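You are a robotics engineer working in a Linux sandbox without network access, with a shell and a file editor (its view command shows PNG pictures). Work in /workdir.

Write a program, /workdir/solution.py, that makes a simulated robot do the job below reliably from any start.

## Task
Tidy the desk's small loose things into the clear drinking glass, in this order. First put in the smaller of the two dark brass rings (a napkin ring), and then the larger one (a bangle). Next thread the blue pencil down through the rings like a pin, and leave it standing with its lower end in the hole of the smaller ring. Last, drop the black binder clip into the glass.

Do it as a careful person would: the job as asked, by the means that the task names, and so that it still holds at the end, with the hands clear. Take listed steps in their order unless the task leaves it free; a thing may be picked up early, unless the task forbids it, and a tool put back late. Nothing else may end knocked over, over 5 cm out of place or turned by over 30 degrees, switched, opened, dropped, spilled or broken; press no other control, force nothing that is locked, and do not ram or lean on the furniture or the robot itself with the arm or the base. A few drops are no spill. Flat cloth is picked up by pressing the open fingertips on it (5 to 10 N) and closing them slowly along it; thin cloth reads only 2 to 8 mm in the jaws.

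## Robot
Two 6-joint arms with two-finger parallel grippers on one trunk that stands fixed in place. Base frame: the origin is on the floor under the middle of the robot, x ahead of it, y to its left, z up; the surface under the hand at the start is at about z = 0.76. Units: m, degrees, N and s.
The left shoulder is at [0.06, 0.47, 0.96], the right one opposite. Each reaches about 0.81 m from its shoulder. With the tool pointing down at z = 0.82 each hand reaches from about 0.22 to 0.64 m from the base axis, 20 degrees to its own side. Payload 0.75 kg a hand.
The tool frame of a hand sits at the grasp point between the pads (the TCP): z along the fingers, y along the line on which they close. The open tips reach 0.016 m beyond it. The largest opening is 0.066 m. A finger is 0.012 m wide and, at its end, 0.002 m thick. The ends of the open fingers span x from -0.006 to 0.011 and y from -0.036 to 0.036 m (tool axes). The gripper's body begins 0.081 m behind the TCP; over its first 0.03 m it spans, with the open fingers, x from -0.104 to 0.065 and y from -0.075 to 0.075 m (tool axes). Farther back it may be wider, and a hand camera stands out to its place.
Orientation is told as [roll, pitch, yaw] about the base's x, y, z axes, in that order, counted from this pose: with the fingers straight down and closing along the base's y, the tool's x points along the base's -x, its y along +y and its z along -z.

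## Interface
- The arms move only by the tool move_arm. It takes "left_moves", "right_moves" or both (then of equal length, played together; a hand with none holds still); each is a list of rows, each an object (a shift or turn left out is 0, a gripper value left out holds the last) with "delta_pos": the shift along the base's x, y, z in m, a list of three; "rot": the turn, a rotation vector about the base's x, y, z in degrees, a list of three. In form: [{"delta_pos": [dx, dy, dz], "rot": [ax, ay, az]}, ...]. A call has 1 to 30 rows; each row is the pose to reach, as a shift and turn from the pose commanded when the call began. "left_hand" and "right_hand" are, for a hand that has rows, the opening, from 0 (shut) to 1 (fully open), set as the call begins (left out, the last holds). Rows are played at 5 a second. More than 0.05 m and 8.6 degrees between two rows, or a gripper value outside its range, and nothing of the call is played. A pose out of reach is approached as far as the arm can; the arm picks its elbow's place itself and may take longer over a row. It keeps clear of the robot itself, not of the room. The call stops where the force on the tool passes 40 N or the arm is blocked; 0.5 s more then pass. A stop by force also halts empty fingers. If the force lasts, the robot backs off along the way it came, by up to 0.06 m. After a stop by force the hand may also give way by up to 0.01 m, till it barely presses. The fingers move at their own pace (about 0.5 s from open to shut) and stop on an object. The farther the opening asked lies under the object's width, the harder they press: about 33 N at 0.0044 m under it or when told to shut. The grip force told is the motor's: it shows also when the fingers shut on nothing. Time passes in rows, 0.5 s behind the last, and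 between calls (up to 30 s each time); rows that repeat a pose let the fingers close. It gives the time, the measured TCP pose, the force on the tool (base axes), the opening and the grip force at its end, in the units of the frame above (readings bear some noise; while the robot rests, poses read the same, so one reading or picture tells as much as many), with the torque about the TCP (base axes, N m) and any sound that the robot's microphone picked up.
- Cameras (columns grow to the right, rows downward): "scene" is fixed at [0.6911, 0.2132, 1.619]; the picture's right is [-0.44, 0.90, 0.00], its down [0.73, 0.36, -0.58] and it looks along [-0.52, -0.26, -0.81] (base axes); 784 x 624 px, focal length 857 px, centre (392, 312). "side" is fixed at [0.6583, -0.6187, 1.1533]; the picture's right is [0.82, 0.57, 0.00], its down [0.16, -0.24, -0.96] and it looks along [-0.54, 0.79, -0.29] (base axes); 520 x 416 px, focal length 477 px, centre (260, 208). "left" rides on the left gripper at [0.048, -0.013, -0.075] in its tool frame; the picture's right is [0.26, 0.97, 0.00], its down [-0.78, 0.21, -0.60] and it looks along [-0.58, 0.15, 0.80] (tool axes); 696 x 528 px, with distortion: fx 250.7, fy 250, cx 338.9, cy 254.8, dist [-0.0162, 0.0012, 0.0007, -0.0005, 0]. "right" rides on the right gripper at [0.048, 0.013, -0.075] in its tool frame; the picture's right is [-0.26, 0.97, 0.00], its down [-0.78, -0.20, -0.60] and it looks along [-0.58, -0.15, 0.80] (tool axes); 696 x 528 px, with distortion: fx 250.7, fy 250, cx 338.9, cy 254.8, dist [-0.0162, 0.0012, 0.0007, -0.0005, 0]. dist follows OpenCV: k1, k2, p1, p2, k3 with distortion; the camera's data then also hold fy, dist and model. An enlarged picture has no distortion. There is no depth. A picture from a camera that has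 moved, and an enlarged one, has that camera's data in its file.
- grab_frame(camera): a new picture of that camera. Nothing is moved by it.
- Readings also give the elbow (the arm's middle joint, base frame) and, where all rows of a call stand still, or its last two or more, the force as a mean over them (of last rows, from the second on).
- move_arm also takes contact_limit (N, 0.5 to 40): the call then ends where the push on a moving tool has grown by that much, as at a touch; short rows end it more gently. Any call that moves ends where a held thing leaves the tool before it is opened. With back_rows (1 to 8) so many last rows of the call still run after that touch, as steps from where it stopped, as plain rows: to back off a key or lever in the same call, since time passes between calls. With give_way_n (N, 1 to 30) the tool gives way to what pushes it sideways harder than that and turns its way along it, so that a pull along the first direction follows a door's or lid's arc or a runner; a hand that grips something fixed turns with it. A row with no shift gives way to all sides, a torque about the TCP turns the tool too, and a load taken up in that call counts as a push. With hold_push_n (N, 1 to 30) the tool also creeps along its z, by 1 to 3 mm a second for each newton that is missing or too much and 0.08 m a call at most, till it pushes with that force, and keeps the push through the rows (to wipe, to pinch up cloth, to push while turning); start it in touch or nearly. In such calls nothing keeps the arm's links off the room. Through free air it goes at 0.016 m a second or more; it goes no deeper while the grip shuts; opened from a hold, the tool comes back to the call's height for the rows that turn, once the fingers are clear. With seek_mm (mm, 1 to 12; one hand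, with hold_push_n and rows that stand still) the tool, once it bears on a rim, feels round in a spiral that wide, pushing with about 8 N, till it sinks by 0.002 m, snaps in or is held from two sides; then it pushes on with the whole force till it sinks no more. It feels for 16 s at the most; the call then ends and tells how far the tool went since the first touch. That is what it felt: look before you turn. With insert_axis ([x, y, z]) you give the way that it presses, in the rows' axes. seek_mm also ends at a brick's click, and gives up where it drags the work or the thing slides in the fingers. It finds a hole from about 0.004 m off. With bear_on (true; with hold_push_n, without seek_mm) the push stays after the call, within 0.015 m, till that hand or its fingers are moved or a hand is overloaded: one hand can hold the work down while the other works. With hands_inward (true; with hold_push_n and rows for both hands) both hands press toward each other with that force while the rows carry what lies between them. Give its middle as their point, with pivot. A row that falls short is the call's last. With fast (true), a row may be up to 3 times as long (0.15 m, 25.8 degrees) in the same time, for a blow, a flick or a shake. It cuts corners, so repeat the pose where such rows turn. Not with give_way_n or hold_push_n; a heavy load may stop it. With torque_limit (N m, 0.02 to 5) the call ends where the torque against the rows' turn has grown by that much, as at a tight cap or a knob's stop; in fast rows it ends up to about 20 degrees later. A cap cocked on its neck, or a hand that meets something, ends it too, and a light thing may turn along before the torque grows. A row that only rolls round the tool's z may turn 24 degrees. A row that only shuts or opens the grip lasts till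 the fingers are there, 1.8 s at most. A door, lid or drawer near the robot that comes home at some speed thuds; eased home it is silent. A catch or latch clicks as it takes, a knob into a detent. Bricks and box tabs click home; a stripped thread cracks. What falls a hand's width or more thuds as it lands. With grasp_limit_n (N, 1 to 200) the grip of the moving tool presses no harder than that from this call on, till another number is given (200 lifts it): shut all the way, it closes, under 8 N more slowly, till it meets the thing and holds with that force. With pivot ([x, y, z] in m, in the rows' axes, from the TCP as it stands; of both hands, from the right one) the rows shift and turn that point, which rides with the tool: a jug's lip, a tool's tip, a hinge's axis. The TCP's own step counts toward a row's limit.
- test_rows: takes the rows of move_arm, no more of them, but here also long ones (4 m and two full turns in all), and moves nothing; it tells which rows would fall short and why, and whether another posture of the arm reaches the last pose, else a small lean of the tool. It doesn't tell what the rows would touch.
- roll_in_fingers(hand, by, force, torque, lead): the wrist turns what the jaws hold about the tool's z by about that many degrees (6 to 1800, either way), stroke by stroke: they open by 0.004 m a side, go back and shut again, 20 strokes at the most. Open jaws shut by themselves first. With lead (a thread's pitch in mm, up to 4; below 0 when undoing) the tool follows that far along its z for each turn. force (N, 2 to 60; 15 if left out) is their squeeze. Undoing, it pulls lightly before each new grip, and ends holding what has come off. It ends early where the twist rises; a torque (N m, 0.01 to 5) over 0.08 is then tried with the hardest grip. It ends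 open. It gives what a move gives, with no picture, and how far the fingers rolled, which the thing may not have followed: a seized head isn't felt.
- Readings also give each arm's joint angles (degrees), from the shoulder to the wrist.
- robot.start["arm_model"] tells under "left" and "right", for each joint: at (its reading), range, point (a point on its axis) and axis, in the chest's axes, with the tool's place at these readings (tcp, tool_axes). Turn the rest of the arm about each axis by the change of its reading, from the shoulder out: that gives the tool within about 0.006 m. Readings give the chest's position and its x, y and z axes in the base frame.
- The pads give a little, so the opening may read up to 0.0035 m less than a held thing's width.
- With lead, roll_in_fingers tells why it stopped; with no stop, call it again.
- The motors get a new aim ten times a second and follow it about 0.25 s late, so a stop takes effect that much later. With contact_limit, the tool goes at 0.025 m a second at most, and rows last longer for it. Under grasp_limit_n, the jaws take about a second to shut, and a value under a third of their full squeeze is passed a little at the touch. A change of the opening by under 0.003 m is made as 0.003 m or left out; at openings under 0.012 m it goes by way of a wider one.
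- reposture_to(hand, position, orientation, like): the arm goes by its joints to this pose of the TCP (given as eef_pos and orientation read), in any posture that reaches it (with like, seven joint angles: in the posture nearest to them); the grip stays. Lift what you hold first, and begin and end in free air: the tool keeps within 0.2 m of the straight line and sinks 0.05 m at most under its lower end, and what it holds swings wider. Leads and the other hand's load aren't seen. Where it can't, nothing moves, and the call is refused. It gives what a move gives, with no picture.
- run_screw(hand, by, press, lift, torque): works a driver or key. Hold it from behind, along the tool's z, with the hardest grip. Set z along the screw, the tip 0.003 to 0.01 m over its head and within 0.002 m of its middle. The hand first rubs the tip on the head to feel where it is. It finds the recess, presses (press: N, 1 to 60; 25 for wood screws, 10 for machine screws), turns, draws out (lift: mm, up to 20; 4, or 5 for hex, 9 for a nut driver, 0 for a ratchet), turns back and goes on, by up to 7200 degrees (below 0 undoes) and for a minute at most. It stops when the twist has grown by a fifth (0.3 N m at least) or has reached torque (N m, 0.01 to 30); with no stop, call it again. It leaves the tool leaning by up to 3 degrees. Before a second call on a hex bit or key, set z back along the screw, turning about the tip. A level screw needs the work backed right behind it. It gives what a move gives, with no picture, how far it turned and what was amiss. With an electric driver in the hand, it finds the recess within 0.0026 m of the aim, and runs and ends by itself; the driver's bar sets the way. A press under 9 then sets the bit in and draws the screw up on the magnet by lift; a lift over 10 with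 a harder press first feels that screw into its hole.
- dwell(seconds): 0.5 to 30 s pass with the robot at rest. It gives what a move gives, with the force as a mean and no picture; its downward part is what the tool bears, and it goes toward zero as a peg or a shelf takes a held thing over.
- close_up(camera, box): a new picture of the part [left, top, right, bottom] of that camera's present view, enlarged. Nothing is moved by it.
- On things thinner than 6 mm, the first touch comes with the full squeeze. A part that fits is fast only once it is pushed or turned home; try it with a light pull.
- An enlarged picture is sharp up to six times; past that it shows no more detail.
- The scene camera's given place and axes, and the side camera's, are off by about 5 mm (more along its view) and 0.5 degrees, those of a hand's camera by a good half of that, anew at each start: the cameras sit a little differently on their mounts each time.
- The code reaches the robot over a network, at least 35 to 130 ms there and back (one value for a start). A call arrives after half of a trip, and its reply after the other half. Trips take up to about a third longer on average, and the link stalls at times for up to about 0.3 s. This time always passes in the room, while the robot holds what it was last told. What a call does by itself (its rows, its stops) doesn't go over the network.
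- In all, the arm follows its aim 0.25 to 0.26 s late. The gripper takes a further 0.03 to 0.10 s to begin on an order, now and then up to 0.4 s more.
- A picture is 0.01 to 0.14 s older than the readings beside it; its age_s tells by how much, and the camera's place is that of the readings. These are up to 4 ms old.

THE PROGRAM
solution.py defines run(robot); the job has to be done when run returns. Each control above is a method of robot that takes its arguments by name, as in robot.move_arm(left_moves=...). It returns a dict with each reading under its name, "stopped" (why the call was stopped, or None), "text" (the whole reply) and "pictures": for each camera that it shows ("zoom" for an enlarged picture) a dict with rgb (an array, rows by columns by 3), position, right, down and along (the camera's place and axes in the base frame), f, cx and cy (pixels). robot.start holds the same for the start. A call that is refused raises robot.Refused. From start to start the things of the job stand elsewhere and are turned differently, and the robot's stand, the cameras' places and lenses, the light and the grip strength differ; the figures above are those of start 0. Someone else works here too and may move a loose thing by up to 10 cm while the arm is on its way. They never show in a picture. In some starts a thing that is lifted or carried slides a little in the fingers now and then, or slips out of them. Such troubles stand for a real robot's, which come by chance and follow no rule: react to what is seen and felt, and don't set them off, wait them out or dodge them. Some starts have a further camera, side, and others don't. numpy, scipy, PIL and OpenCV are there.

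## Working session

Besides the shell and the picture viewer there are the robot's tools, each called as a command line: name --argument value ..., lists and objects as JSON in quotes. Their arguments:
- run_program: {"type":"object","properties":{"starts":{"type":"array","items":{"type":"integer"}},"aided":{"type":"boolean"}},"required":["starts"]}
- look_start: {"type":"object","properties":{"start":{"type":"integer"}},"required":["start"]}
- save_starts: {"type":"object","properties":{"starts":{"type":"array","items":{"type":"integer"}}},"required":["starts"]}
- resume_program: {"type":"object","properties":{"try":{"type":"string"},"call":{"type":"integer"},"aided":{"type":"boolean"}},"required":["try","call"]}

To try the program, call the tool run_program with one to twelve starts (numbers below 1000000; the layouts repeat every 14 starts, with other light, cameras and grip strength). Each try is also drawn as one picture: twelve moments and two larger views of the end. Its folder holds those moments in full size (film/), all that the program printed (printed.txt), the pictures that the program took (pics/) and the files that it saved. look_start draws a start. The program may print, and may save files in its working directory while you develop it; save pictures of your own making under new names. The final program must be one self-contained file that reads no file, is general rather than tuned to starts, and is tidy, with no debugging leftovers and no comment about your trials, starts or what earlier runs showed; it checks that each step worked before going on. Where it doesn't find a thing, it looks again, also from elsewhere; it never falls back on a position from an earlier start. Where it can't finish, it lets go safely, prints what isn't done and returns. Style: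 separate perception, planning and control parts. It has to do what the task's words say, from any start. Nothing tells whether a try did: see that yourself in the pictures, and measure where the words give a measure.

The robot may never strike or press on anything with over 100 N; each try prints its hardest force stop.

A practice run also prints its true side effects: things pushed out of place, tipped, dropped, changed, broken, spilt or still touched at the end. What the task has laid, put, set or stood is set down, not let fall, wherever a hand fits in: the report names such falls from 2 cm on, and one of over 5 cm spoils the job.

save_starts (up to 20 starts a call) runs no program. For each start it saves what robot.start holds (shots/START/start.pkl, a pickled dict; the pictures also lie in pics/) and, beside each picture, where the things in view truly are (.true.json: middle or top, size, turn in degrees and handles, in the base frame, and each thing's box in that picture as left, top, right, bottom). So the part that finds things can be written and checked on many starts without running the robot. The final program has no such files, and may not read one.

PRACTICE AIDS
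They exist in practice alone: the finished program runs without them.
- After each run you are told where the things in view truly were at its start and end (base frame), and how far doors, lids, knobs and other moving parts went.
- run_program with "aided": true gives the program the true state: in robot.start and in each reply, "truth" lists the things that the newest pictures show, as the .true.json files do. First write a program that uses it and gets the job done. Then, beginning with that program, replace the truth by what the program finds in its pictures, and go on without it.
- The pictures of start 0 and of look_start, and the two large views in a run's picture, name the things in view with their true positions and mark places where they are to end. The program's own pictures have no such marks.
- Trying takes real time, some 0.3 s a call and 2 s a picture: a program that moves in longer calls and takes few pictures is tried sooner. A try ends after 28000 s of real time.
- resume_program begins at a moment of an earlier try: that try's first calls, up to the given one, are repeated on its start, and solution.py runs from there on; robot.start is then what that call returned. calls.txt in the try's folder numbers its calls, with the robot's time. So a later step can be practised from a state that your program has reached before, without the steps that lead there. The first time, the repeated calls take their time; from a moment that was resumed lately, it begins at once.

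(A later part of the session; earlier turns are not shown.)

View /workdir/runs/042_start76/film.png

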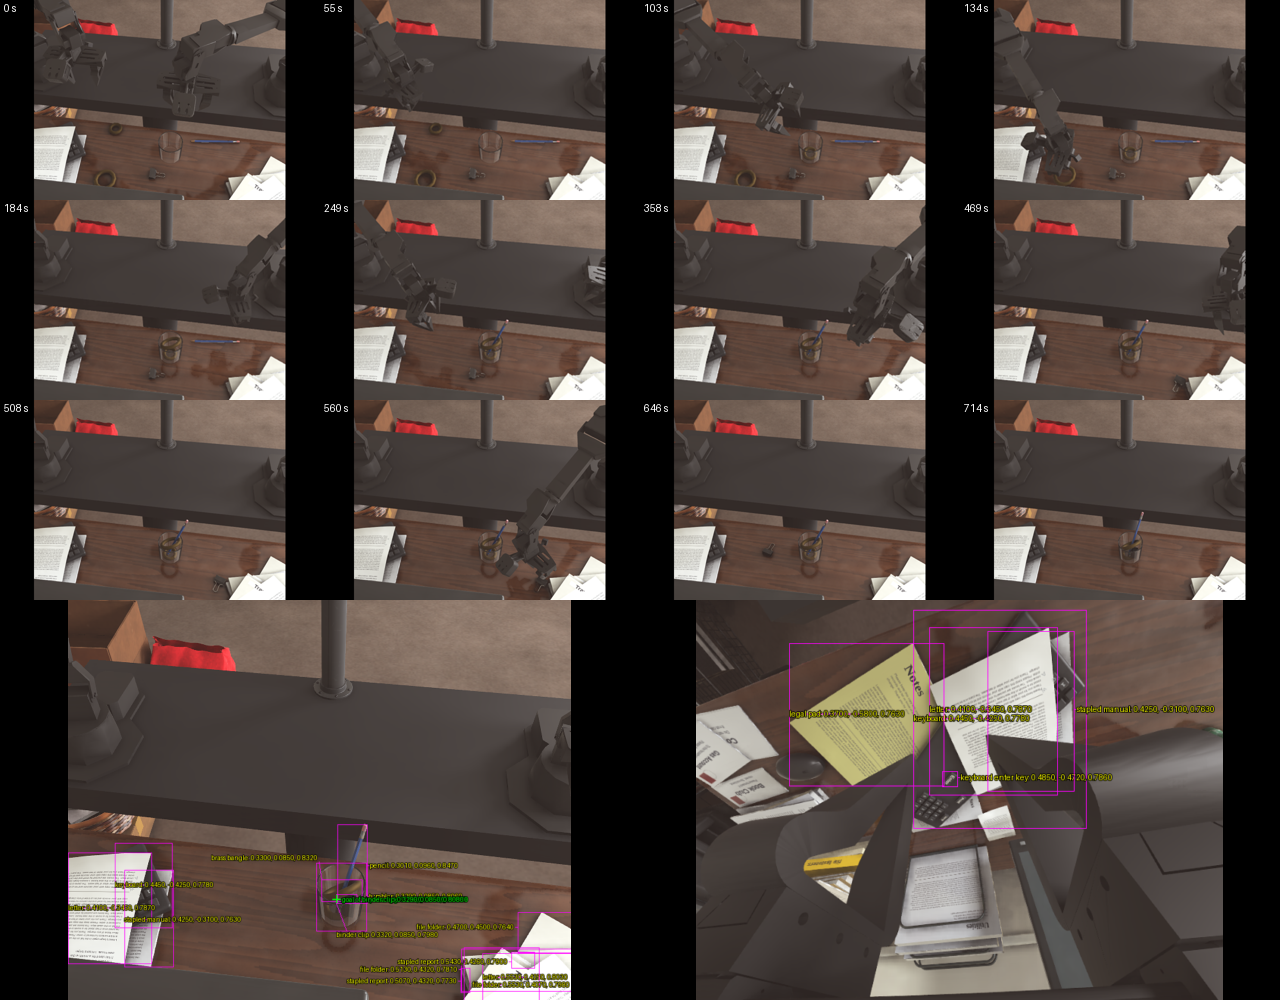

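```bash
cd /workdir && grep -n -i "stop\|left the tool" runs/042_start76/calls.txt | head; sed -n '225,455p' runs/042_start76/calls.txt | cut -c1-150 | awk 'NR%1==0' | head -120; ls runs/042_start76/pics | wc -l
```

```text
225 347.9 s move_arm
226 348.7 s move_arm
227 349.4 s move_arm
228 350.6 s move_arm
229 351.8 s move_arm
230 358.4 s move_arm
231 359.6 s move_arm
232 360.9 s move_arm
233 361.6 s move_arm
234 362.4 s move_arm
235 363.2 s move_arm
236 363.9 s move_arm
237 364.9 s move_arm
238 365.7 s move_arm
239 366.4 s move_arm
240 367.2 s move_arm
241 367.9 s move_arm
242 368.7 s move_arm
243 369.4 s move_arm
244 370.6 s move_arm
245 372.1 s move_arm
246 375.1 s move_arm
247 376.4 s move_arm
248 376.5 s grab_frame
249 376.8 s close_up
250 387.0 s move_arm
251 388.4 s move_arm
252 388.4 s grab_frame
253 389.8 s move_arm
254 389.9 s grab_frame
255 390.3 s grab_frame
256 391.3 s move_arm
257 392.3 s move_arm
258 393.1 s move_arm
259 393.8 s move_arm
260 394.6 s move_arm
261 395.3 s move_arm
262 396.1 s move_arm
263 396.9 s move_arm
264 398.0 s move_arm
265 399.8 s move_arm
266 402.7 s move_arm
267 404.1 s move_arm
268 404.1 s grab_frame
269 406.5 s close_up
270 421.9 s move_arm
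271 423.3 s move_arm
272 423.4 s grab_frame
273 424.9 s move_arm
274 424.9 s grab_frame
275 425.4 s grab_frame
276 426.5 s move_arm
277 427.3 s move_arm
278 428.1 s move_arm
279 428.8 s move_arm
280 429.8 s move_arm
281 430.5 s move_arm
282 431.3 s move_arm
283 432.1 s move_arm
284 432.8 s move_arm
285 433.6 s move_arm
286 434.3 s move_arm
287 435.1 s move_arm
288 435.9 s move_arm
289 437.0 s move_arm
290 438.2 s move_arm
291 441.3 s move_arm
292 443.7 s move_arm
293 445.2 s move_arm
294 445.3 s grab_frame
295 447.6 s close_up
296 460.5 s move_arm
297 461.9 s move_arm
298 461.9 s grab_frame
299 463.6 s move_arm
300 463.6 s grab_frame
301 464.9 s move_arm
302 464.9 s grab_frame
303 469.3 s move_arm
304 470.6 s move_arm
305 470.7 s grab_frame
306 472.2 s close_up
307 491.3 s move_arm
308 493.3 s move_arm
309 494.7 s move_arm
310 494.7 s grab_frame
311 496.4 s move_arm
312 496.4 s grab_frame
313 496.8 s grab_frame
314 497.7 s move_arm
315 504.3 s move_arm
316 506.5 s move_arm
317 507.8 s move_arm
318 507.9 s grab_frame
319 508.3 s close_up
320 520.8 s move_arm
321 522.2 s move_arm
322 522.2 s grab_frame
323 523.6 s move_arm
324 523.7 s grab_frame
325 524.1 s grab_frame
326 525.4 s move_arm
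327 526.2 s move_arm
328 526.9 s move_arm
329 527.9 s move_arm
330 528.6 s move_arm
331 529.4 s move_arm
332 530.2 s move_arm
333 530.9 s move_arm
334 531.7 s move_arm
335 532.4 s move_arm
336 533.2 s move_arm
337 534.0 s move_arm
338 535.3 s move_arm
339 536.5 s move_arm
340 539.9 s move_arm
341 541.2 s move_arm
342 541.3 s grab_frame
343 541.8 s close_up
344 556.5 s move_arm
206
```

```bash
cd /workdir && cat runs/042_start76/printed.txt; ls runs/042_start76/pics | grep png | tr '\n' ' '; echo; cat dev/zs.py; sed -n '345,455p' runs/042_start76/calls.txt | awk '{printf "%s:%s:%s ", $1,$2,$4}'
```

```text
the binder clip is not where it was
a move was stopped: stopped in row 3 (left hand): the held thing left the tool; the commanded pose is now the measured one
the binder clip has slipped
the binder clip is not where it was
the arm fell short
the fingers missed the binder clip
the fingers missed the binder clip
Given up: the binder clip could not be found
Not done: the binder clip is not in the glass
000_left.png 000_right.png 000_scene.png 000_side.png 003_scene.png 004_left.png 005_right.png 008_scene.png 009_left.png 010_right.png 017_scene.png 022_right.png 024_right.png 025_scene.png 047_right.png 050_right.png 055_right.png 070_zoom.png 071_zoom.png 075_scene.png 079_right.png 081_right.png 082_scene.png 105_right.png 107_right.png 112_right.png 127_zoom.png 128_zoom.png 132_scene.png 136_left.png 138_left.png 140_left.png 141_scene.png 161_zoom.png 162_zoom.png 165_zoom.png 166_zoom.png 169_zoom.png 170_zoom.png 179_zoom.png 180_zoom.png 189_zoom.png 190_zoom.png 198_zoom.png 199_zoom.png 202_scene.png 203_zoom.png 206_right.png 209_right.png 212_scene.png 215_zoom.png 216_zoom.png 222_left.png 227_right.png 233_left.png 236_zoom.png 240_left.png 242_left.png 243_scene.png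 277_scene.png 278_zoom.png 281_left.png 283_left.png 284_scene.png 297_scene.png 298_zoom.png 301_left.png 303_left.png 304_scene.png 323_scene.png 324_zoom.png 327_left.png 329_left.png 331_left.png 335_scene.png 336_zoom.png 340_left.png 343_left.png 344_scene.png 349_scene.png 350_zoom.png 353_left.png 355_left.png 356_scene.png 373_scene.png 374_zoom.png 377_left.png 379_left.png 380_scene.png 395_scene.png 396_zoom.png 400_left.png 402_left.png 403_scene.png 438_scene.png 439_zoom.png 442_right.png 444_right.png 445_scene.png 465_right.png 467_right.png 472_right.png 477_right.png 
import sys,cv2,numpy as np
ims=[]
for a in sys.argv[1:]:
    run,n=a.split(':'); import glob
    f=glob.glob(f'/workdir/runs/{run}/pics/{n}_*.png')[0]; im=cv2.imread(f).astype(float)
    im=np.clip(im*110/np.median(im),0,255).astype(np.uint8); k=400/max(im.shape[:2]); im=cv2.resize(im,None,fx=k,fy=k,interpolation=cv2.INTER_AREA)
    o=np.zeros((400,400,3),np.uint8); o[:im.shape[0],:im.shape[1]]=im; cv2.putText(o,run[-2:]+':'+n,(4,18),0,0.6,(0,255,255),2); ims.append(o)
while len(ims)%3: ims.append(0*ims[0])
cv2.imwrite('/workdir/v/a.png',np.vstack([np.hstack(ims[i:i+3]) for i in range(0,len(ims),3)]))
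345:557.9:move_arm 346:557.9:grab_frame 347:559.7:move_arm 348:559.8:grab_frame 349:560.3:grab_frame 350:561.4:move_arm 351:562.2:move_arm 352:562.9:move_arm 353:563.9:move_arm 354:564.7:move_arm 355:565.4:move_arm 356:566.2:move_arm 357:566.9:move_arm 358:567.7:move_arm 359:568.5:move_arm 360:569.8:move_arm 361:571.0:move_arm 362:574.0:move_arm 363:575.5:move_arm 364:575.5:grab_frame 365:576.3:close_up 366:599.5:move_arm 367:600.2:move_arm 368:601.6:move_arm 369:601.6:grab_frame 370:603.2:move_arm 371:603.3:grab_frame 372:603.7:grab_frame 373:604.7:move_arm 374:605.5:move_arm 375:606.2:move_arm 376:607.2:move_arm 377:608.0:move_arm 378:608.7:move_arm 379:609.5:move_arm 380:610.2:move_arm 381:611.0:move_arm 382:611.7:move_arm 383:612.5:move_arm 384:613.2:move_arm 385:614.0:move_arm 386:615.1:move_arm 387:616.3:move_arm 388:622.9:move_arm 389:626.9:move_arm 390:628.2:move_arm 391:629.0:move_arm 392:629.8:move_arm 393:630.5:move_arm 394:631.3:move_arm 395:632.2:move_arm 396:633.0:move_arm 397:633.8:move_arm 398:634.5:move_arm 399:635.3:move_arm 400:636.0:move_arm 401:636.8:move_arm 402:638.0:move_arm 403:639.3:move_arm 404:645.0:move_arm 405:646.3:move_arm 406:646.3:grab_frame 407:646.7:close_up 408:662.4:move_arm 409:663.7:move_arm 410:663.8:grab_frame 411:665.6:move_arm 412:665.6:grab_frame 413:666.1:grab_frame 414:667.1:move_arm 415:667.9:move_arm 416:668.6:move_arm 417:669.4:move_arm 418:670.5:move_arm 419:671.3:move_arm 420:672.1:move_arm 421:672.8:move_arm 422:673.6:move_arm 423:674.3:move_arm 424:675.1:move_arm 425:675.9:move_arm 426:676.6:move_arm 427:677.4:move_arm 428:678.5:move_arm 429:679.7:move_arm 430:686.7:move_arm 431:688.5:move_arm 432:689.9:move_arm 433:689.9:grab_frame 434:691.0:move_arm 435:691.0:grab_frame 436:692.8:move_arm 437:693.5:move_arm 438:694.3:move_arm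 439:695.0:move_arm 440:695.1:grab_frame 441:696.0:move_arm 442:696.7:move_arm 443:697.5:move_arm 444:698.2:move_arm 445:698.2:grab_frame 446:699.5:move_arm 447:700.3:move_arm 448:701.0:move_arm 449:701.8:move_arm 450:703.2:move_arm 451:704.3:move_arm 452:705.7:move_arm 453:707.2:move_arm 454:712.3:move_arm 455:713.6:move_arm 
```

```bash
cd /workdir && cat src/50_job.py
```

```text
# ======================================================================================
# The job
# ======================================================================================


class Job:
    """Puts the things into the glass one by one, and looks how each has come to lie before going on."""

    ORDER = (RING, BANGLE, PENCIL, CLIP)
    LOOKOUTS = ((0.31, 0.2, 1.04), (0.47, 0.2, 1.04), (0.36, 0.32, 1.04), (0.4, 0.12, 1.02))
    TRIES, MENDS = 10, 2
    TOO_STEEP = 40

    def __init__(self, robot):
        self.rig = Rig(robot)
        self.eyes = Eyes(self.rig)
        self.room = self.survey()
        self.watch, self.planner = Watch(self.eyes, self.room), Planner(self.rig, self.room, self.eyes)
        self.hands = Hands(self.rig, self.room, self.watch, self.planner)

    def survey(self):
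        """Look at the desk from above with all cameras, till every thing is found."""
        shots = list(self.eyes.first)
        for count, place in enumerate(self.LOOKOUTS):
            for arm in self.rig.arms.values():
                arm.follow(in_rows(arm.kin, np.linspace(arm.q, arm.kin.joints(arm.on_own_side(place), TOOL_DOWN), 40)))
            shots += [self.eyes.shoot(camera) for camera in self.eyes.gains]
            things = self.eyes.calibrate(shots) if count else {}
            if len(things) == len(SURE):
                break
        if GLASS not in things:
            raise Trouble("the glass was not found")
        return Room([self.eyes.corrected(shot) for shot in shots], things)

    def inspect(self, kind, by_far_hand=False, demand=1.0):
        """Look into the glass for a thing, and at what it may have shifted there."""
        glass = self.room.things[GLASS].point
        first, second = sorted(self.rig.arms.values(), key=lambda arm: norm(arm.pos - glass), reverse=by_far_hand)
        try:
            if by_far_hand:
                self.hands.park()
            views = next(self.hands.surround(first, 0.12))
        except Trouble:
            self.hands.park()
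            views = next(self.hands.surround(second, 0.12))
        for other in {kind} | self.room.inside - {RING}:
            self.watch.in_glass(views, other, demand if other == kind else 1.0)
        self.planner.review()

    def locate(self, kind):
        """Find a thing on the desk or in the glass, from more and more places; tells whether it was found.

        One that has left the desk is sought in the glass first, but for the clip, which is hard to make out there.
        """
        if kind not in self.room.things and kind != CLIP:
            self.inspect(kind)
        if kind not in self.room.inside:
            self.hands.park()
            self.watch.glance()
        if kind not in self.room.things:
            self.inspect(kind)
        for place in self.LOOKOUTS:
            for arm in self.rig.arms.values():
                if kind not in self.room.things:
                    self.hands.park()
                    self.hands.travel(arm, arm.on_own_side(place), TOOL_DOWN, FULL_GAP)
                    self.watch.glance(arm.side)
        return kind in self.room.things

    def bring(self, kind):
        """Take a thing into the glass, or to a place on the desk from which it can be taken there."""
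        self.hands.park()
        if kind == CLIP:
            self.watch.note_glass()
        self.planner.review()
        pick = self.planner.pick(kind)
        if not np.isfinite(pick.cost):
            raise Trouble(f"the {kind} can't be reached")
        self.planner.failed.append(pick)
        self.hands.take(pick)
        if pick.relay:
            self.hands.set_down(pick.relay)
        else:
            self.deliver(self.hands.thread if kind == PENCIL else self.hands.put_in)
        self.planner.failed.pop()

    def deliver(self, action):
        """Bring what is held into the glass; if that fails with the thing still in hand, look again and try anew."""
        try:
            action()
        except Trouble as trouble:
            self.hands.check_hold()
            if not self.hands.held:
                raise
            print(f"{trouble}; trying again")
            self.hands.park()
            self.hands.glance()
            self.planner.review()
            action()

    def pencil_strays(self):
        """Whether the pencil is clearly seen to stand beside the napkin ring."""
        pencil, ring = self.room.things[PENCIL], self.room.things[RING]
        crossing = pencil.point + pencil.way * (ring.point - pencil.point)[2] / pencil.way[2]
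        return pencil.score > 0.7 and norm(crossing - ring.point) > RADIUS[RING] + 0.003

    def needs_mending(self, kind):
        """Whether a thing in the glass has to be handled again; a stray pencil is first looked at from elsewhere.

        The bangle and the clip may catch in the mouth, and the bangle may stand too steeply for the rest to pass.
        """
        if kind == PENCIL:
            if self.pencil_strays():
                self.inspect(RING, by_far_hand=True)
            return self.pencil_strays()
        thing = self.room.things[kind]
        if kind == BANGLE:
            return angle_between(thing.way, UP) > self.TOO_STEEP or thing.point[2] > RIM_Z + 0.003
        return kind == CLIP and thing.point[2] > RIM_Z - 0.008

    def mend(self, kind):
        """Thread the pencil anew, or push a thing down; a weak sighting then counts for more than the one before."""
        if kind == PENCIL:
            self.hands.draw_out()
            self.deliver(self.hands.thread)
        else:
            self.hands.push_down(kind)
            self.inspect(kind, demand=0.8)

    def do(self, kind):
        """Work on a thing till it is seen to lie well in the glass; after any trouble, look for it anew."""
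        mends = 0
        for _ in range(self.TRIES):
            try:
                self.hands.empty()
                if not self.locate(kind):
                    break
                if kind not in self.room.inside:
                    self.bring(kind)
                elif mends < self.MENDS and self.needs_mending(kind):
                    mends += 1
                    self.mend(kind)
                else:
                    break
            except Trouble as trouble:
                print(trouble)
        if kind not in self.room.inside:
            raise Trouble(f"the {kind} could not be {'brought in' if kind in self.room.things else 'found'}")

    def fault(self, kind):
        """What is wrong with the way a thing lies; or None."""
        if kind not in self.room.inside:
            return f"the {kind} is not in the glass"
        if kind == PENCIL:
            return "the pencil's end is not in the napkin ring" if self.pencil_strays() else None
        if self.room.things[kind].point[2] > self.room.things[GLASS].point[2]:
            return f"the {kind} lies on the mouth of the glass"
        return None

    def finish(self):
        """Leave the hands empty and clear of everything."""
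        for _ in range(3):
            try:
                self.hands.empty()
                self.hands.park()
                return
            except Trouble as trouble:
                print(trouble)


def run(robot):
    """Do the job, leave the hands clear, and tell what is not done."""
    try:
        job = Job(robot)
    except Exception as trouble:
        print(f"Nothing is done: {trouble}")
        return
    try:
        for kind in job.ORDER:
            job.do(kind)
    except Exception as trouble:
        print(f"Given up: {trouble}")
    finally:
        job.finish()
    for fault in filter(None, map(job.fault, job.ORDER)):
        print(f"Not done: {fault}")
```

```bash
cd /workdir && python - <<'E'
import cv2,numpy as np,glob
def sheet(run,ns,out,crop=None,cols=4,w=380):
    ims=[]
    for n in ns:
        f=glob.glob(f'runs/{run}/pics/{n}_*.png')[0]; im=cv2.imread(f).astype(float)
        if 'scene' in f: im=im[330:624,120:784]
        im=np.clip(im*100/np.median(im),0,255).astype(np.uint8); k=w/im.shape[1]; im=cv2.resize(im,None,fx=k,fy=k,interpolation=cv2.INTER_AREA)
        o=np.zeros((290,w,3),np.uint8); h=min(290,im.shape[0]); o[:h]=im[:h]; cv2.putText(o,f.split('/')[-1][:-4],(4,18),0,0.6,(0,255,255),2); ims.append(o)
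    while len(ims)%cols: ims.append(0*ims[0])
    cv2.imwrite(out,np.vstack([np.hstack(ims[i:i+cols]) for i in range(0,len(ims),cols)]))
sheet('042_start76',['202','206','209','212','222','227','233','240','242','243','277','281','283','284','297','301'],'v/a.png')
sheet('042_start76',['303','323','327','329','335','340','343','349','355','373','379','395','402','438','444','477'],'v/b.png')
E
```

```text
(no output)
```

View /workdir/v/a.png

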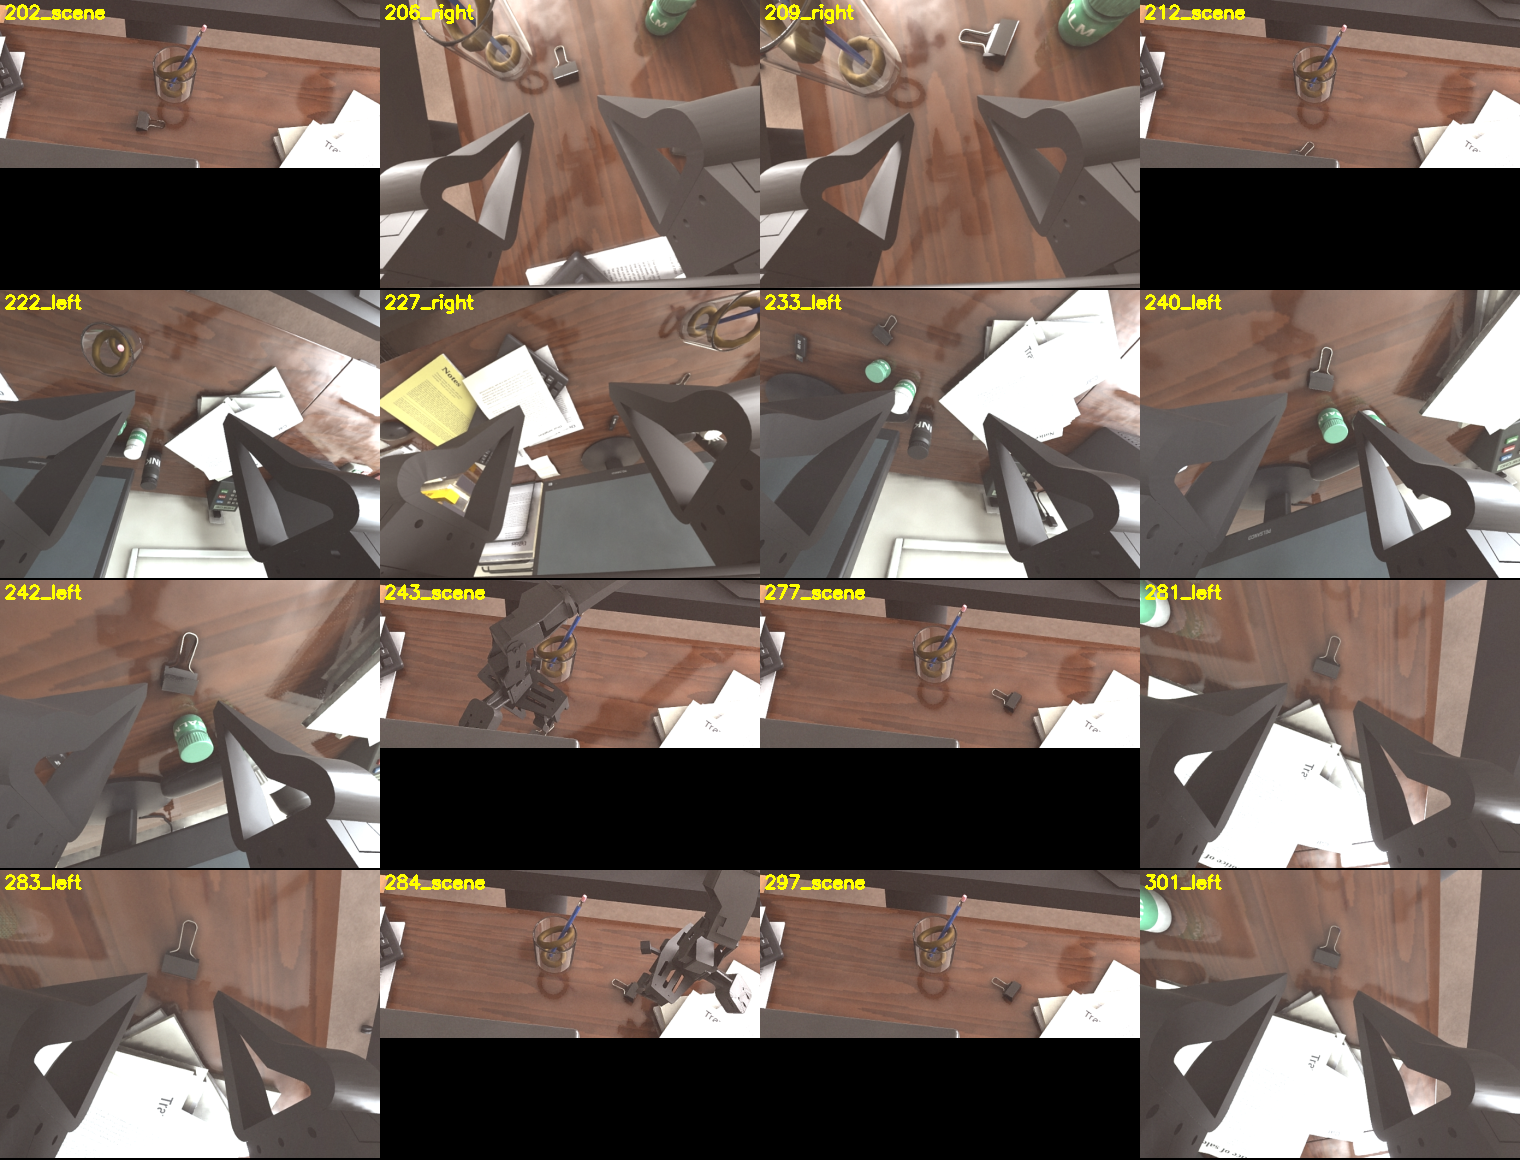

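View /workdir/v/b.png

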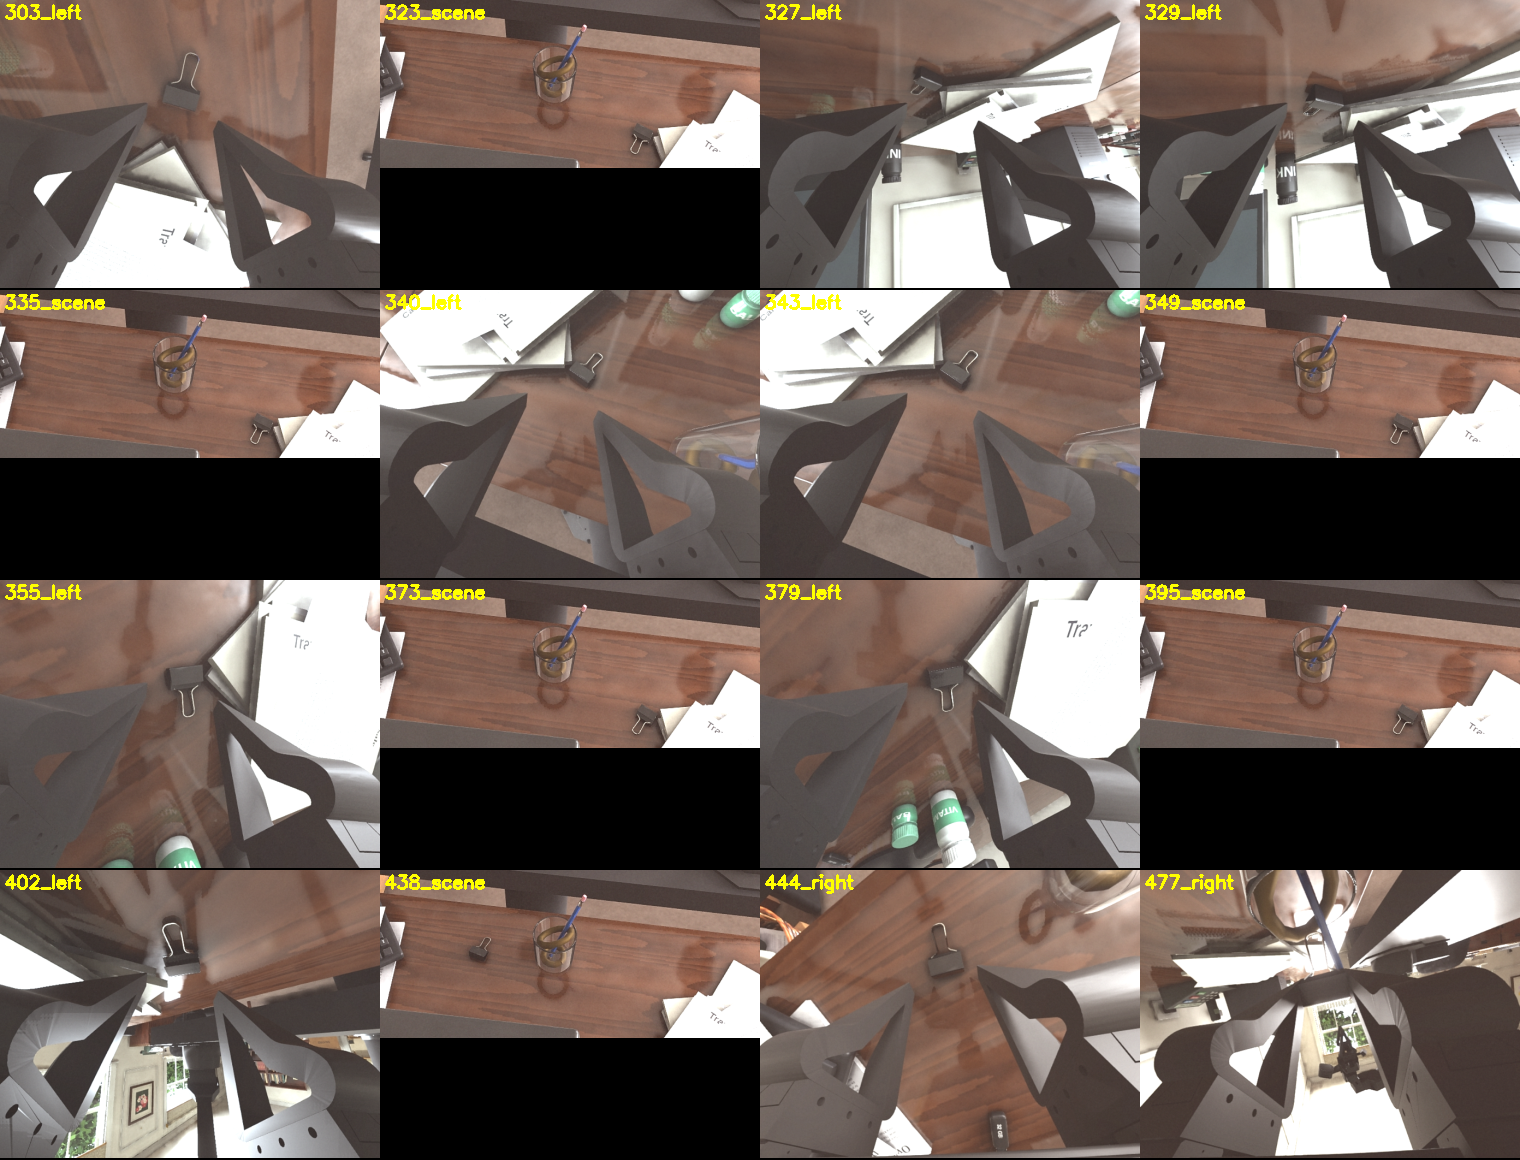

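View /workdir/runs/042_start75/film.png

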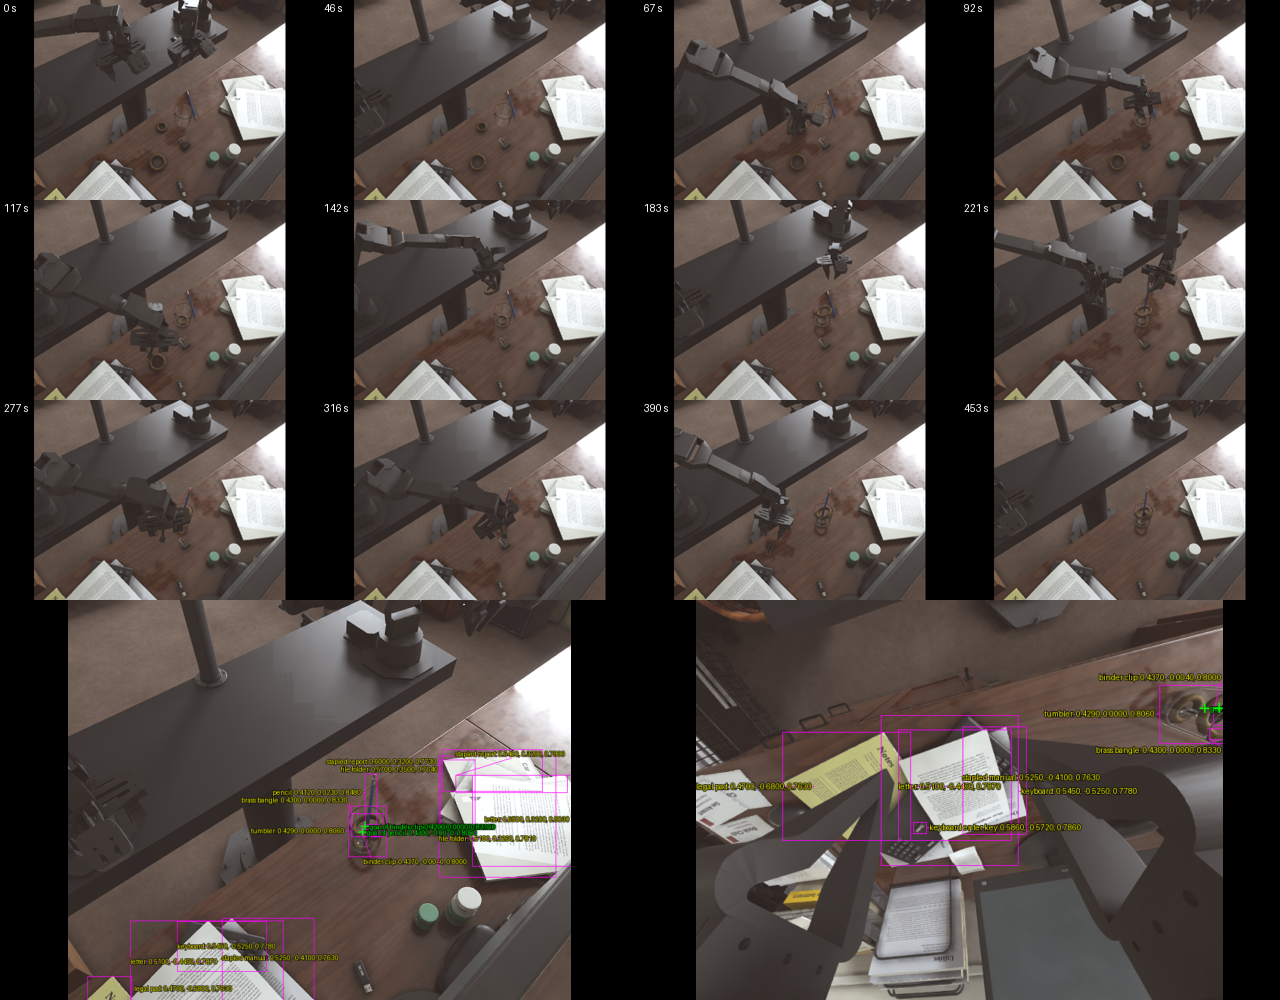

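```bash
cd /workdir && ls runs/042_start75 && head -3 runs/042_start75/calls.txt && ls runs/042_start75/pics | grep png | tr '\n' ' '; echo; awk '{printf "%s:%s:%s ", $1,$2,substr($4,1,1)}' runs/042_start75/calls.txt; echo; cat src/45_hands.py
```

```text
calls.txt
film
film.png
pics
printed.txt
solution.py
1 2.0 s move_arm
2 3.3 s move_arm
3 3.4 s grab_frame
000_left.png 000_right.png 000_scene.png 000_side.png 003_scene.png 004_left.png 005_right.png 008_scene.png 009_left.png 010_right.png 017_scene.png 021_right.png 023_right.png 024_scene.png 046_right.png 048_right.png 054_right.png 069_zoom.png 070_zoom.png 074_scene.png 078_right.png 080_right.png 081_scene.png 104_right.png 106_right.png 111_right.png 126_zoom.png 127_zoom.png 131_scene.png 135_left.png 137_left.png 138_scene.png 157_zoom.png 158_zoom.png 161_zoom.png 162_zoom.png 165_zoom.png 166_zoom.png 170_zoom.png 171_zoom.png 179_zoom.png 180_zoom.png 189_zoom.png 190_zoom.png 198_zoom.png 199_zoom.png 202_scene.png 203_zoom.png 208_right.png 210_right.png 211_scene.png 221_scene.png 222_zoom.png 227_right.png 229_right.png 230_scene.png 274_scene.png 275_zoom.png 278_right.png 280_right.png 281_scene.png 301_right.png 303_right.png 308_right.png 311_right.png 324_scene.png 327_zoom.png 328_zoom.png 
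1:2.0:m 2:3.3:m 3:3.4:g 4:3.6:g 5:3.8:g 6:5.8:m 7:7.9:m 8:8.0:g 9:8.2:g 10:8.4:g 11:40.6:m 12:42.1:m 13:44.4:m 14:45.8:m 15:45.9:g 16:53.0:m 17:54.5:m 18:54.6:g 19:56.0:m 20:56.1:g 21:56.4:g 22:57.5:m 23:58.5:m 24:59.4:m 25:60.2:m 26:61.3:m 27:62.1:m 28:63.0:m 29:63.8:m 30:64.7:m 31:65.5:m 32:66.4:m 33:67.2:m 34:68.0:m 35:68.9:m 36:70.1:m 37:71.4:m 38:76.3:m 39:77.8:m 40:77.9:g 41:79.1:m 42:79.2:g 43:80.5:m 44:81.4:m 45:82.2:m 46:83.1:m 47:83.2:g 48:85.0:m 49:85.8:m 50:86.8:m 51:87.6:m 52:89.5:m 53:90.3:m 54:92.0:m 55:93.6:m 56:95.2:m 57:100.0:m 58:101.4:m 59:101.5:c 60:102.2:c 61:106.8:m 62:108.3:m 63:108.4:g 64:117.1:m 65:118.5:m 66:118.7:g 67:120.3:m 68:120.4:g 69:120.6:g 70:122.0:m 71:122.8:m 72:123.7:m 73:124.5:m 74:125.5:m 75:126.4:m 76:127.2:m 77:128.1:m 78:128.9:m 79:129.8:m 80:130.6:m 81:131.5:m 82:132.3:m 83:133.3:m 84:134.1:m 85:135.3:m 86:136.6:m 87:140.2:m 88:141.6:m 89:141.8:g 90:143.1:m 91:143.3:g 92:144.6:m 93:145.5:m 94:146.3:m 95:147.2:m 96:147.3:g 97:148.7:m 98:149.5:m 99:150.3:m 100:151.2:m 101:152.6:m 102:153.7:m 103:154.5:m 104:156.6:m 105:158.0:m 106:159.9:m 107:163.0:m 108:164.5:m 109:164.6:c 110:165.6:c 111:171.1:m 112:172.6:m 113:172.7:g 114:181.7:m 115:183.2:m 116:183.3:g 117:184.7:m 118:184.8:g 119:185.1:g 120:186.2:m 121:187.2:m 122:188.1:m 123:188.9:m 124:189.8:m 125:190.6:m 126:191.5:m 127:192.3:m 128:193.2:m 129:194.4:m 130:195.6:m 131:202.4:m 132:203.6:m 133:205.1:m 134:208.1:m 135:209.6:m 136:209.7:c 137:210.3:c 138:212.9:m 139:213.8:m 140:213.9:c 141:214.9:c 142:216.6:m 143:217.5:m 144:217.6:c 145:218.5:c 146:221.3:m 147:222.1:m 148:222.3:c 149:223.1:c 150:224.9:m 151:225.9:m 152:226.7:m 153:227.6:m 154:228.4:m 155:229.2:m 156:230.1:m 157:230.2:c 158:231.4:c 159:233.9:m 160:234.8:m 161:235.6:m 162:236.4:m 163:237.3:m 164:238.1:m 165:239.0:m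 166:239.1:c 167:239.9:c 168:242.2:m 169:243.6:m 170:250.3:m 171:251.1:m 172:252.6:m 173:254.2:m 174:254.3:c 175:255.3:c 176:261.3:m 177:262.7:m 178:262.9:g 179:263.3:c 180:277.4:m 181:279.0:m 182:280.8:m 183:281.0:g 184:282.7:m 185:282.8:g 186:283.2:g 187:284.3:m 188:285.4:m 189:286.2:m 190:287.0:m 191:288.7:m 192:295.4:m 193:298.4:m 194:299.9:m 195:300.0:g 196:300.4:c 197:314.6:m 198:316.5:m 199:317.9:m 200:318.1:g 201:319.7:m 202:319.9:g 203:320.2:g 204:321.4:m 205:322.3:m 206:323.1:m 207:324.0:m 208:325.0:m 209:325.9:m 210:326.7:m 211:327.5:m 212:328.4:m 213:329.2:m 214:330.1:m 215:330.9:m 216:331.9:m 217:332.8:m 218:333.6:m 219:334.5:m 220:335.3:m 221:336.2:m 222:337.4:m 223:338.7:m 224:345.9:m 225:352.5:m 226:353.4:m 227:354.8:m 228:355.9:m 229:356.7:m 230:357.6:m 231:358.4:m 232:359.5:m 233:360.3:m 234:361.2:m 235:362.0:m 236:362.8:m 237:363.7:m 238:364.7:m 239:365.5:m 240:366.4:m 241:367.6:m 242:369.0:m 243:371.5:m 244:372.9:m 245:373.1:g 246:373.6:c 247:386.0:m 248:387.5:m 249:387.6:g 250:389.2:m 251:389.3:g 252:389.8:g 253:390.9:m 254:391.8:m 255:392.6:m 256:393.4:m 257:394.5:m 258:395.3:m 259:396.1:m 260:397.0:m 261:397.8:m 262:398.7:m 263:399.5:m 264:400.4:m 265:401.2:m 266:402.0:m 267:403.3:m 268:404.5:m 269:410.2:m 270:411.6:m 271:411.8:g 272:413.3:m 273:413.4:g 274:415.4:m 275:416.2:m 276:417.1:m 277:418.0:m 278:418.1:g 279:419.1:m 280:419.9:m 281:420.1:g 282:421.4:m 283:422.3:m 284:423.1:m 285:424.0:m 286:425.4:m 287:426.3:m 288:428.3:m 289:429.8:m 290:431.4:m 291:436.0:m 292:437.6:m 293:437.8:g 294:443.5:m 295:445.0:m 296:445.1:c 297:446.0:c 298:451.3:m 299:452.7:m 


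class Hands:
    """What the hands can do; each move is planned from the room as it is known, and steered by new pictures."""

    PARK = (0.3, 0.42, 1.06)
    RIM_SEEMS_LOWER = 0.002

    def __init__(self, rig, room, watch, planner):
        self.rig, self.room, self.watch, self.planner = rig, room, watch, planner
        self.held = None

    # ---- Travelling

    def load(self, arm):
        """The thing that an arm holds, in tool axes; or None."""
        return self.held.grip.hold() if self.held and self.held.arm is arm else None

    def glance(self):
        self.watch.glance(held=self.held and self.held.grip.kind)

    def travel(self, arm, pos, axes, gap=None, lowest=0.0):
        """Take a hand to a pose through free air; the last rows go by the droop that the arm has near their end."""
        rows = self.planner.route(arm, pos, axes, arm.gap if gap is None else gap, self.load(arm), lowest)
        if rows is None:
            raise Trouble("there is no free way for the arm")
        for part in np.split(rows, [-4] if len(rows) > 7 else []):
            arm.follow(part, gap)

    def park(self):
        """Take the empty hands out of the way, the one that is farther from the glass first."""
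        for arm in sorted(self.rig.arms.values(), key=lambda arm: -norm(arm.pos - self.room.things[GLASS].point)):
            if not self.load(arm) and norm(arm.pos - arm.on_own_side(self.PARK)) > 0.03:
                self.travel(arm, arm.on_own_side(self.PARK), TOOL_DOWN)

    def surround(self, observer, top, also=()):
        """Yields views of the glass and some height over it: from two sides, and then from more if asked again."""
        views, tried = [], [self.planner.scene_eye]
        for _ in range(3):
            post = self.planner.viewpoint(observer, tried, top, also)
            if not np.isfinite(post.cost):
                break
            self.travel(observer, post.pos, post.axes, FULL_GAP)
            views = views or self.watch.aligned("scene", (RING,), top)
            views = views + self.watch.aligned(observer.side, (RING,), top)
            if len(views) > 1:
                yield views
            if not views:
                self.glance()
            tried = [*tried, observer.pos] if views else [observer.pos]
        raise Trouble("the glass is not to be seen well from two sides")

    # ---- On the desk

    @staticmethod
    def grips(pick):
        """Whether the jaws' opening is that of the thing."""
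        return abs(pick.arm.gap - HELD_GAP[pick.grip.kind]) < (0.0045 if pick.grip.kind == PENCIL else 0.006)

    def check_hold(self):
        if self.held and not self.grips(self.held):
            raise Trouble(f"the {self.held.grip.kind} has slipped")

    def approach(self, pick):
        """Come nearer to a thing till two looks agree on where it is; gives the pose in which to grip it."""
        arm, grip, kind = pick.arm, pick.grip, pick.grip.kind
        planned = thing = self.room.things[kind]
        for back in (HIGH_LOOK, LOW_LOOK, LOW_LOOK, LOW_LOOK):
            pos, axes = grip.pose(thing.point, grip.yaw_for(thing, pick.yaw))
            lookout = arm.kin.within_reach(pos - back * axes[:, 2], axes)
            if back == HIGH_LOOK:
                self.travel(arm, lookout, axes, FREE_GAP[kind])
            else:
                arm.line(lookout, axes)
            before, thing = thing, self.watch.thing(arm.side, kind)
            if thing is None:
                del self.room.things[kind]
                raise Trouble(f"the {kind} is not where it was")
            self.room.things[kind] = thing
            if thing.apart(planned) > 0.04:
                raise Trouble(f"the {kind} has moved")
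            if back == LOW_LOOK and thing.apart(before) < 0.005:
                if self.watch.glass_moved():
                    raise Trouble("the glass has moved")
                return grip.pose(thing.point, grip.yaw_for(thing, pick.yaw))
        raise Trouble(f"the {kind} does not lie still")

    @staticmethod
    def touch_down(arm, pos, axes):
        """Feel for the desk at a pose, and bring the fingertips to rest just over it."""
        arm.line(pos + 0.022 * UP, axes)
        arm.trim(pos + 0.022 * UP)
        arm.line(pos + 0.009 * UP, step=0.007)
        touch = arm.feel([arm.pos - 0.025 * UP])
        if touch is None:
            raise Trouble("the desk was not felt")
        for _ in range(3):
            arm.trim(at_height(pos, touch[2] + SKIM), within=0.0005)
            arm.settle()
            if arm.pos[2] < touch[2] + SKIM + 0.0025:
                break

    def take(self, pick):
        """Pick a thing up; jaws that stick on the desk are eased off it."""
        arm, kind = pick.arm, pick.grip.kind
        self.touch_down(arm, *self.approach(pick))
        arm.grip(0.0)
        for _ in range(4):
            if arm.gap > HELD_GAP[kind] + 0.006:
                arm.rise(0.002)
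        if not self.grips(pick):
            arm.grip(FREE_GAP[kind])
            raise Trouble(f"the fingers missed the {kind}")
        self.held = pick
        del self.room.things[kind]
        arm.rise(0.03)
        self.check_hold()

    def let_go(self, gap):
        arm, self.held = self.held.arm, None
        arm.grip(gap)

    def set_down(self, place):
        arm, grip = self.held.arm, self.held.grip
        self.travel(arm, arm.kin.within_reach(place.pos + 0.04 * UP, place.axes), place.axes)
        self.touch_down(arm, place.pos, place.axes)
        self.let_go(FREE_GAP[grip.kind])
        self.room.things[grip.kind] = grip.hold().placed(place.pos, place.axes)
        arm.rise(0.04)

    def empty(self):
        """Set down whatever is still in the fingers."""
        if self.held and self.held.arm.gap > 0.002:
            self.park()
            place = self.planner.resting_place(self.held.arm, self.held.grip)
            if not np.isfinite(place.cost):
                raise Trouble(f"there is no place to set the {self.held.grip.kind} down")
            self.set_down(place)
        self.held = None

    # ---- In the glass

    def hover(self, arm, plan, gap=None):
        """Bring a hand over the glass by a plan's stations; gives the plan, at the place where that hand sees it."""
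        for _ in range(4):
            goal, planned = plan(), self.room.things[GLASS].point
            if not np.isfinite(goal.cost):
                raise Trouble("the hand can't get into the glass")
            shift, load = np.zeros(3), self.load(arm)
            for count, station in enumerate(goal.stations + 3 * goal.stations[-1:]):
                if count:
                    arm.line(station.pos + shift, station.axes)
                else:
                    self.travel(arm, station.pos, station.axes, gap)
                if count >= 2:
                    arm.trim(station.pos + shift)
                self.check_hold()
                rim = self.watch.glass(arm.side, load and load.placed(arm.pos, arm.axes), shift[2])
                if rim is None:
                    self.glance()
                    break
                higher = np.clip(rim.point[2] + self.RIM_SEEMS_LOWER - planned[2], -0.006 if count else 0, 0.022)
                change, shift = self.room.follow_glass(rim), at_height(rim.point - planned, higher)
                if norm(shift[:2]) > 0.03 or count and change > 0.014:
                    break
                if count >= 2 and change < 0.003:
                    return goal.shifted(shift)
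        raise Trouble("the glass does not stand still, or is not to be seen")

    @staticmethod
    def back_out(arm, goal):
        for station in goal.stations[:0:-1]:
            arm.line(station.pos, station.axes, step=0.012)

    def put_in(self):
        """Lower a ring or the clip into the glass, and let it go."""
        arm, grip = self.held.arm, self.held.grip
        goal = self.hover(arm, partial(self.planner.release, arm, grip))
        halfway = (goal.pos + goal.stations[-1].pos) / 2
        try:
            arm.line(halfway, goal.axes, step=0.008)
            arm.trim(halfway)
            arm.line(goal.pos, step=0.006)
            arm.trim(goal.pos, within=0.0015, tries=2)
            self.check_hold()
            self.let_go(DROP_GAP[grip.kind])
        finally:
            self.back_out(arm, goal)

    def push_down(self, kind):
        """Push down a bangle or a clip that sticks up in the mouth of the glass, as far as it goes with ease."""
        self.park()
        arm = min(self.rig.arms.values(), key=lambda arm: self.planner.pushing(arm, kind).cost)
        goal = self.hover(arm, partial(self.planner.pushing, arm, kind), gap=0.0)
        try:
            arm.line(goal.inward[0], goal.axes, step=0.008)
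            arm.trim(goal.inward[0])
            arm.feel(goal.inward[1:], push=2.0)
        finally:
            arm.rise(0.015)
            self.back_out(arm, goal)

    def draw_out(self):
        """Take the pencil that stands in the glass by its top, and draw it out lengthwise."""
        self.park()
        pick, pose = self.planner.retrieval()
        if not np.isfinite(pick.cost):
            raise Trouble("the pencil can't be taken out of the glass")
        arm, ahead = pick.arm, pose.axes[:, 2]
        self.travel(arm, pose.pos - PENCIL_RETREAT * ahead, pose.axes, FULL_GAP)
        arm.line(pose.pos + 0.012 * ahead, pose.axes, step=0.01)
        arm.trim(pose.pos + 0.012 * ahead)
        for gap in (0.045, 0.03, 0.018, 0.0):
            arm.grip(gap)
        if not self.grips(pick):
            arm.grip(FULL_GAP)
            arm.line(pose.pos - PENCIL_RETREAT * ahead)
            raise Trouble("the fingers missed the pencil")
        self.held = pick
        self.room.inside.remove(PENCIL)
        arm.line(arm.pos - PENCIL_DRAW * self.room.things.pop(PENCIL).way, step=0.01)
        self.check_hold()

    def steer(self, arm, pencil, line, back):
        """Bring the held pencil's tip to a place so far back on its line; gives the pencil as it is then seen.

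        Near the end of the line, the hand feels its way.
        """
        tip, cameras = line.point - back * line.way, ("scene", self.rig.other(arm).side)
        for _ in range(3):
            hold, bears = pencil.held(arm.pos, arm.axes), False
            if back > 0.03:
                axes = aimed(arm.axes, hold.way, line.way) if angle_between(pencil.way, line.way) > 2.5 else arm.axes
                arm.line(tip - axes @ hold.point, axes, step=0.01)
            else:
                bears = arm.feel([tip - arm.axes @ hold.point]) is not None
            if not bears:
                arm.trim(tip - arm.axes @ hold.point, within=0.0015, tries=2)
            self.check_hold()
            views = [view for camera in cameras for view in self.watch.aligned(camera, (RING, BANGLE), 0.15)]
            if not views:
                raise Trouble("the glass is not where it was")
            pencil = fit_upright_pencil(views, hold.placed(arm.pos, arm.axes), 0.004)
            if norm((pencil.point - tip) * [1, 1, 0.25 if bears else 0.5]) < 0.004:
                break
        if norm((pencil.point - tip) * [1, 1, 0.6]) > 0.01:
            raise Trouble("the pencil does not follow its line")
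        return pencil

    def thread(self):
        """Steer the pencil down its line, by the other hand's camera and the scene camera, and let it go."""
        arm, grip = self.held.arm, self.held.grip
        goal, planned = self.planner.release(arm, grip), self.planner.line
        if not np.isfinite(goal.cost):
            raise Trouble("the pencil can't be brought upright over the glass")
        self.travel(arm, goal.stations[0].pos, goal.axes)
        for views in self.surround(self.rig.other(arm), 0.2, [(goal.pos, goal.axes)]):
            pencil = fit_upright_pencil(views, grip.hold().placed(arm.pos, arm.axes), 0.015)
            if pencil.score > 1:
                break
        self.watch.in_glass(views, BANGLE)
        self.planner.review()
        hold, line = pencil.held(arm.pos, arm.axes), self.planner.line
        if norm(line.point - planned.point) > 0.02:
            raise Trouble("the glass has moved")
        try:
            for back in (0.1, 0.05, 0.022, -0.002):
                pencil = self.steer(arm, pencil, line, back)
            self.let_go(DROP_GAP[PENCIL])
        finally:
            if self.held and self.grips(self.held):
                arm.line(arm.pos - max(RIM_Z + 0.03 - hold.placed(arm.pos, arm.axes).point[2], 0) * line.way)
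            else:
                arm.line(arm.pos - PENCIL_RETREAT * arm.axes[:, 2])
        self.travel(arm, arm.on_own_side(self.PARK), TOOL_DOWN, lowest=self.PARK[2])
```

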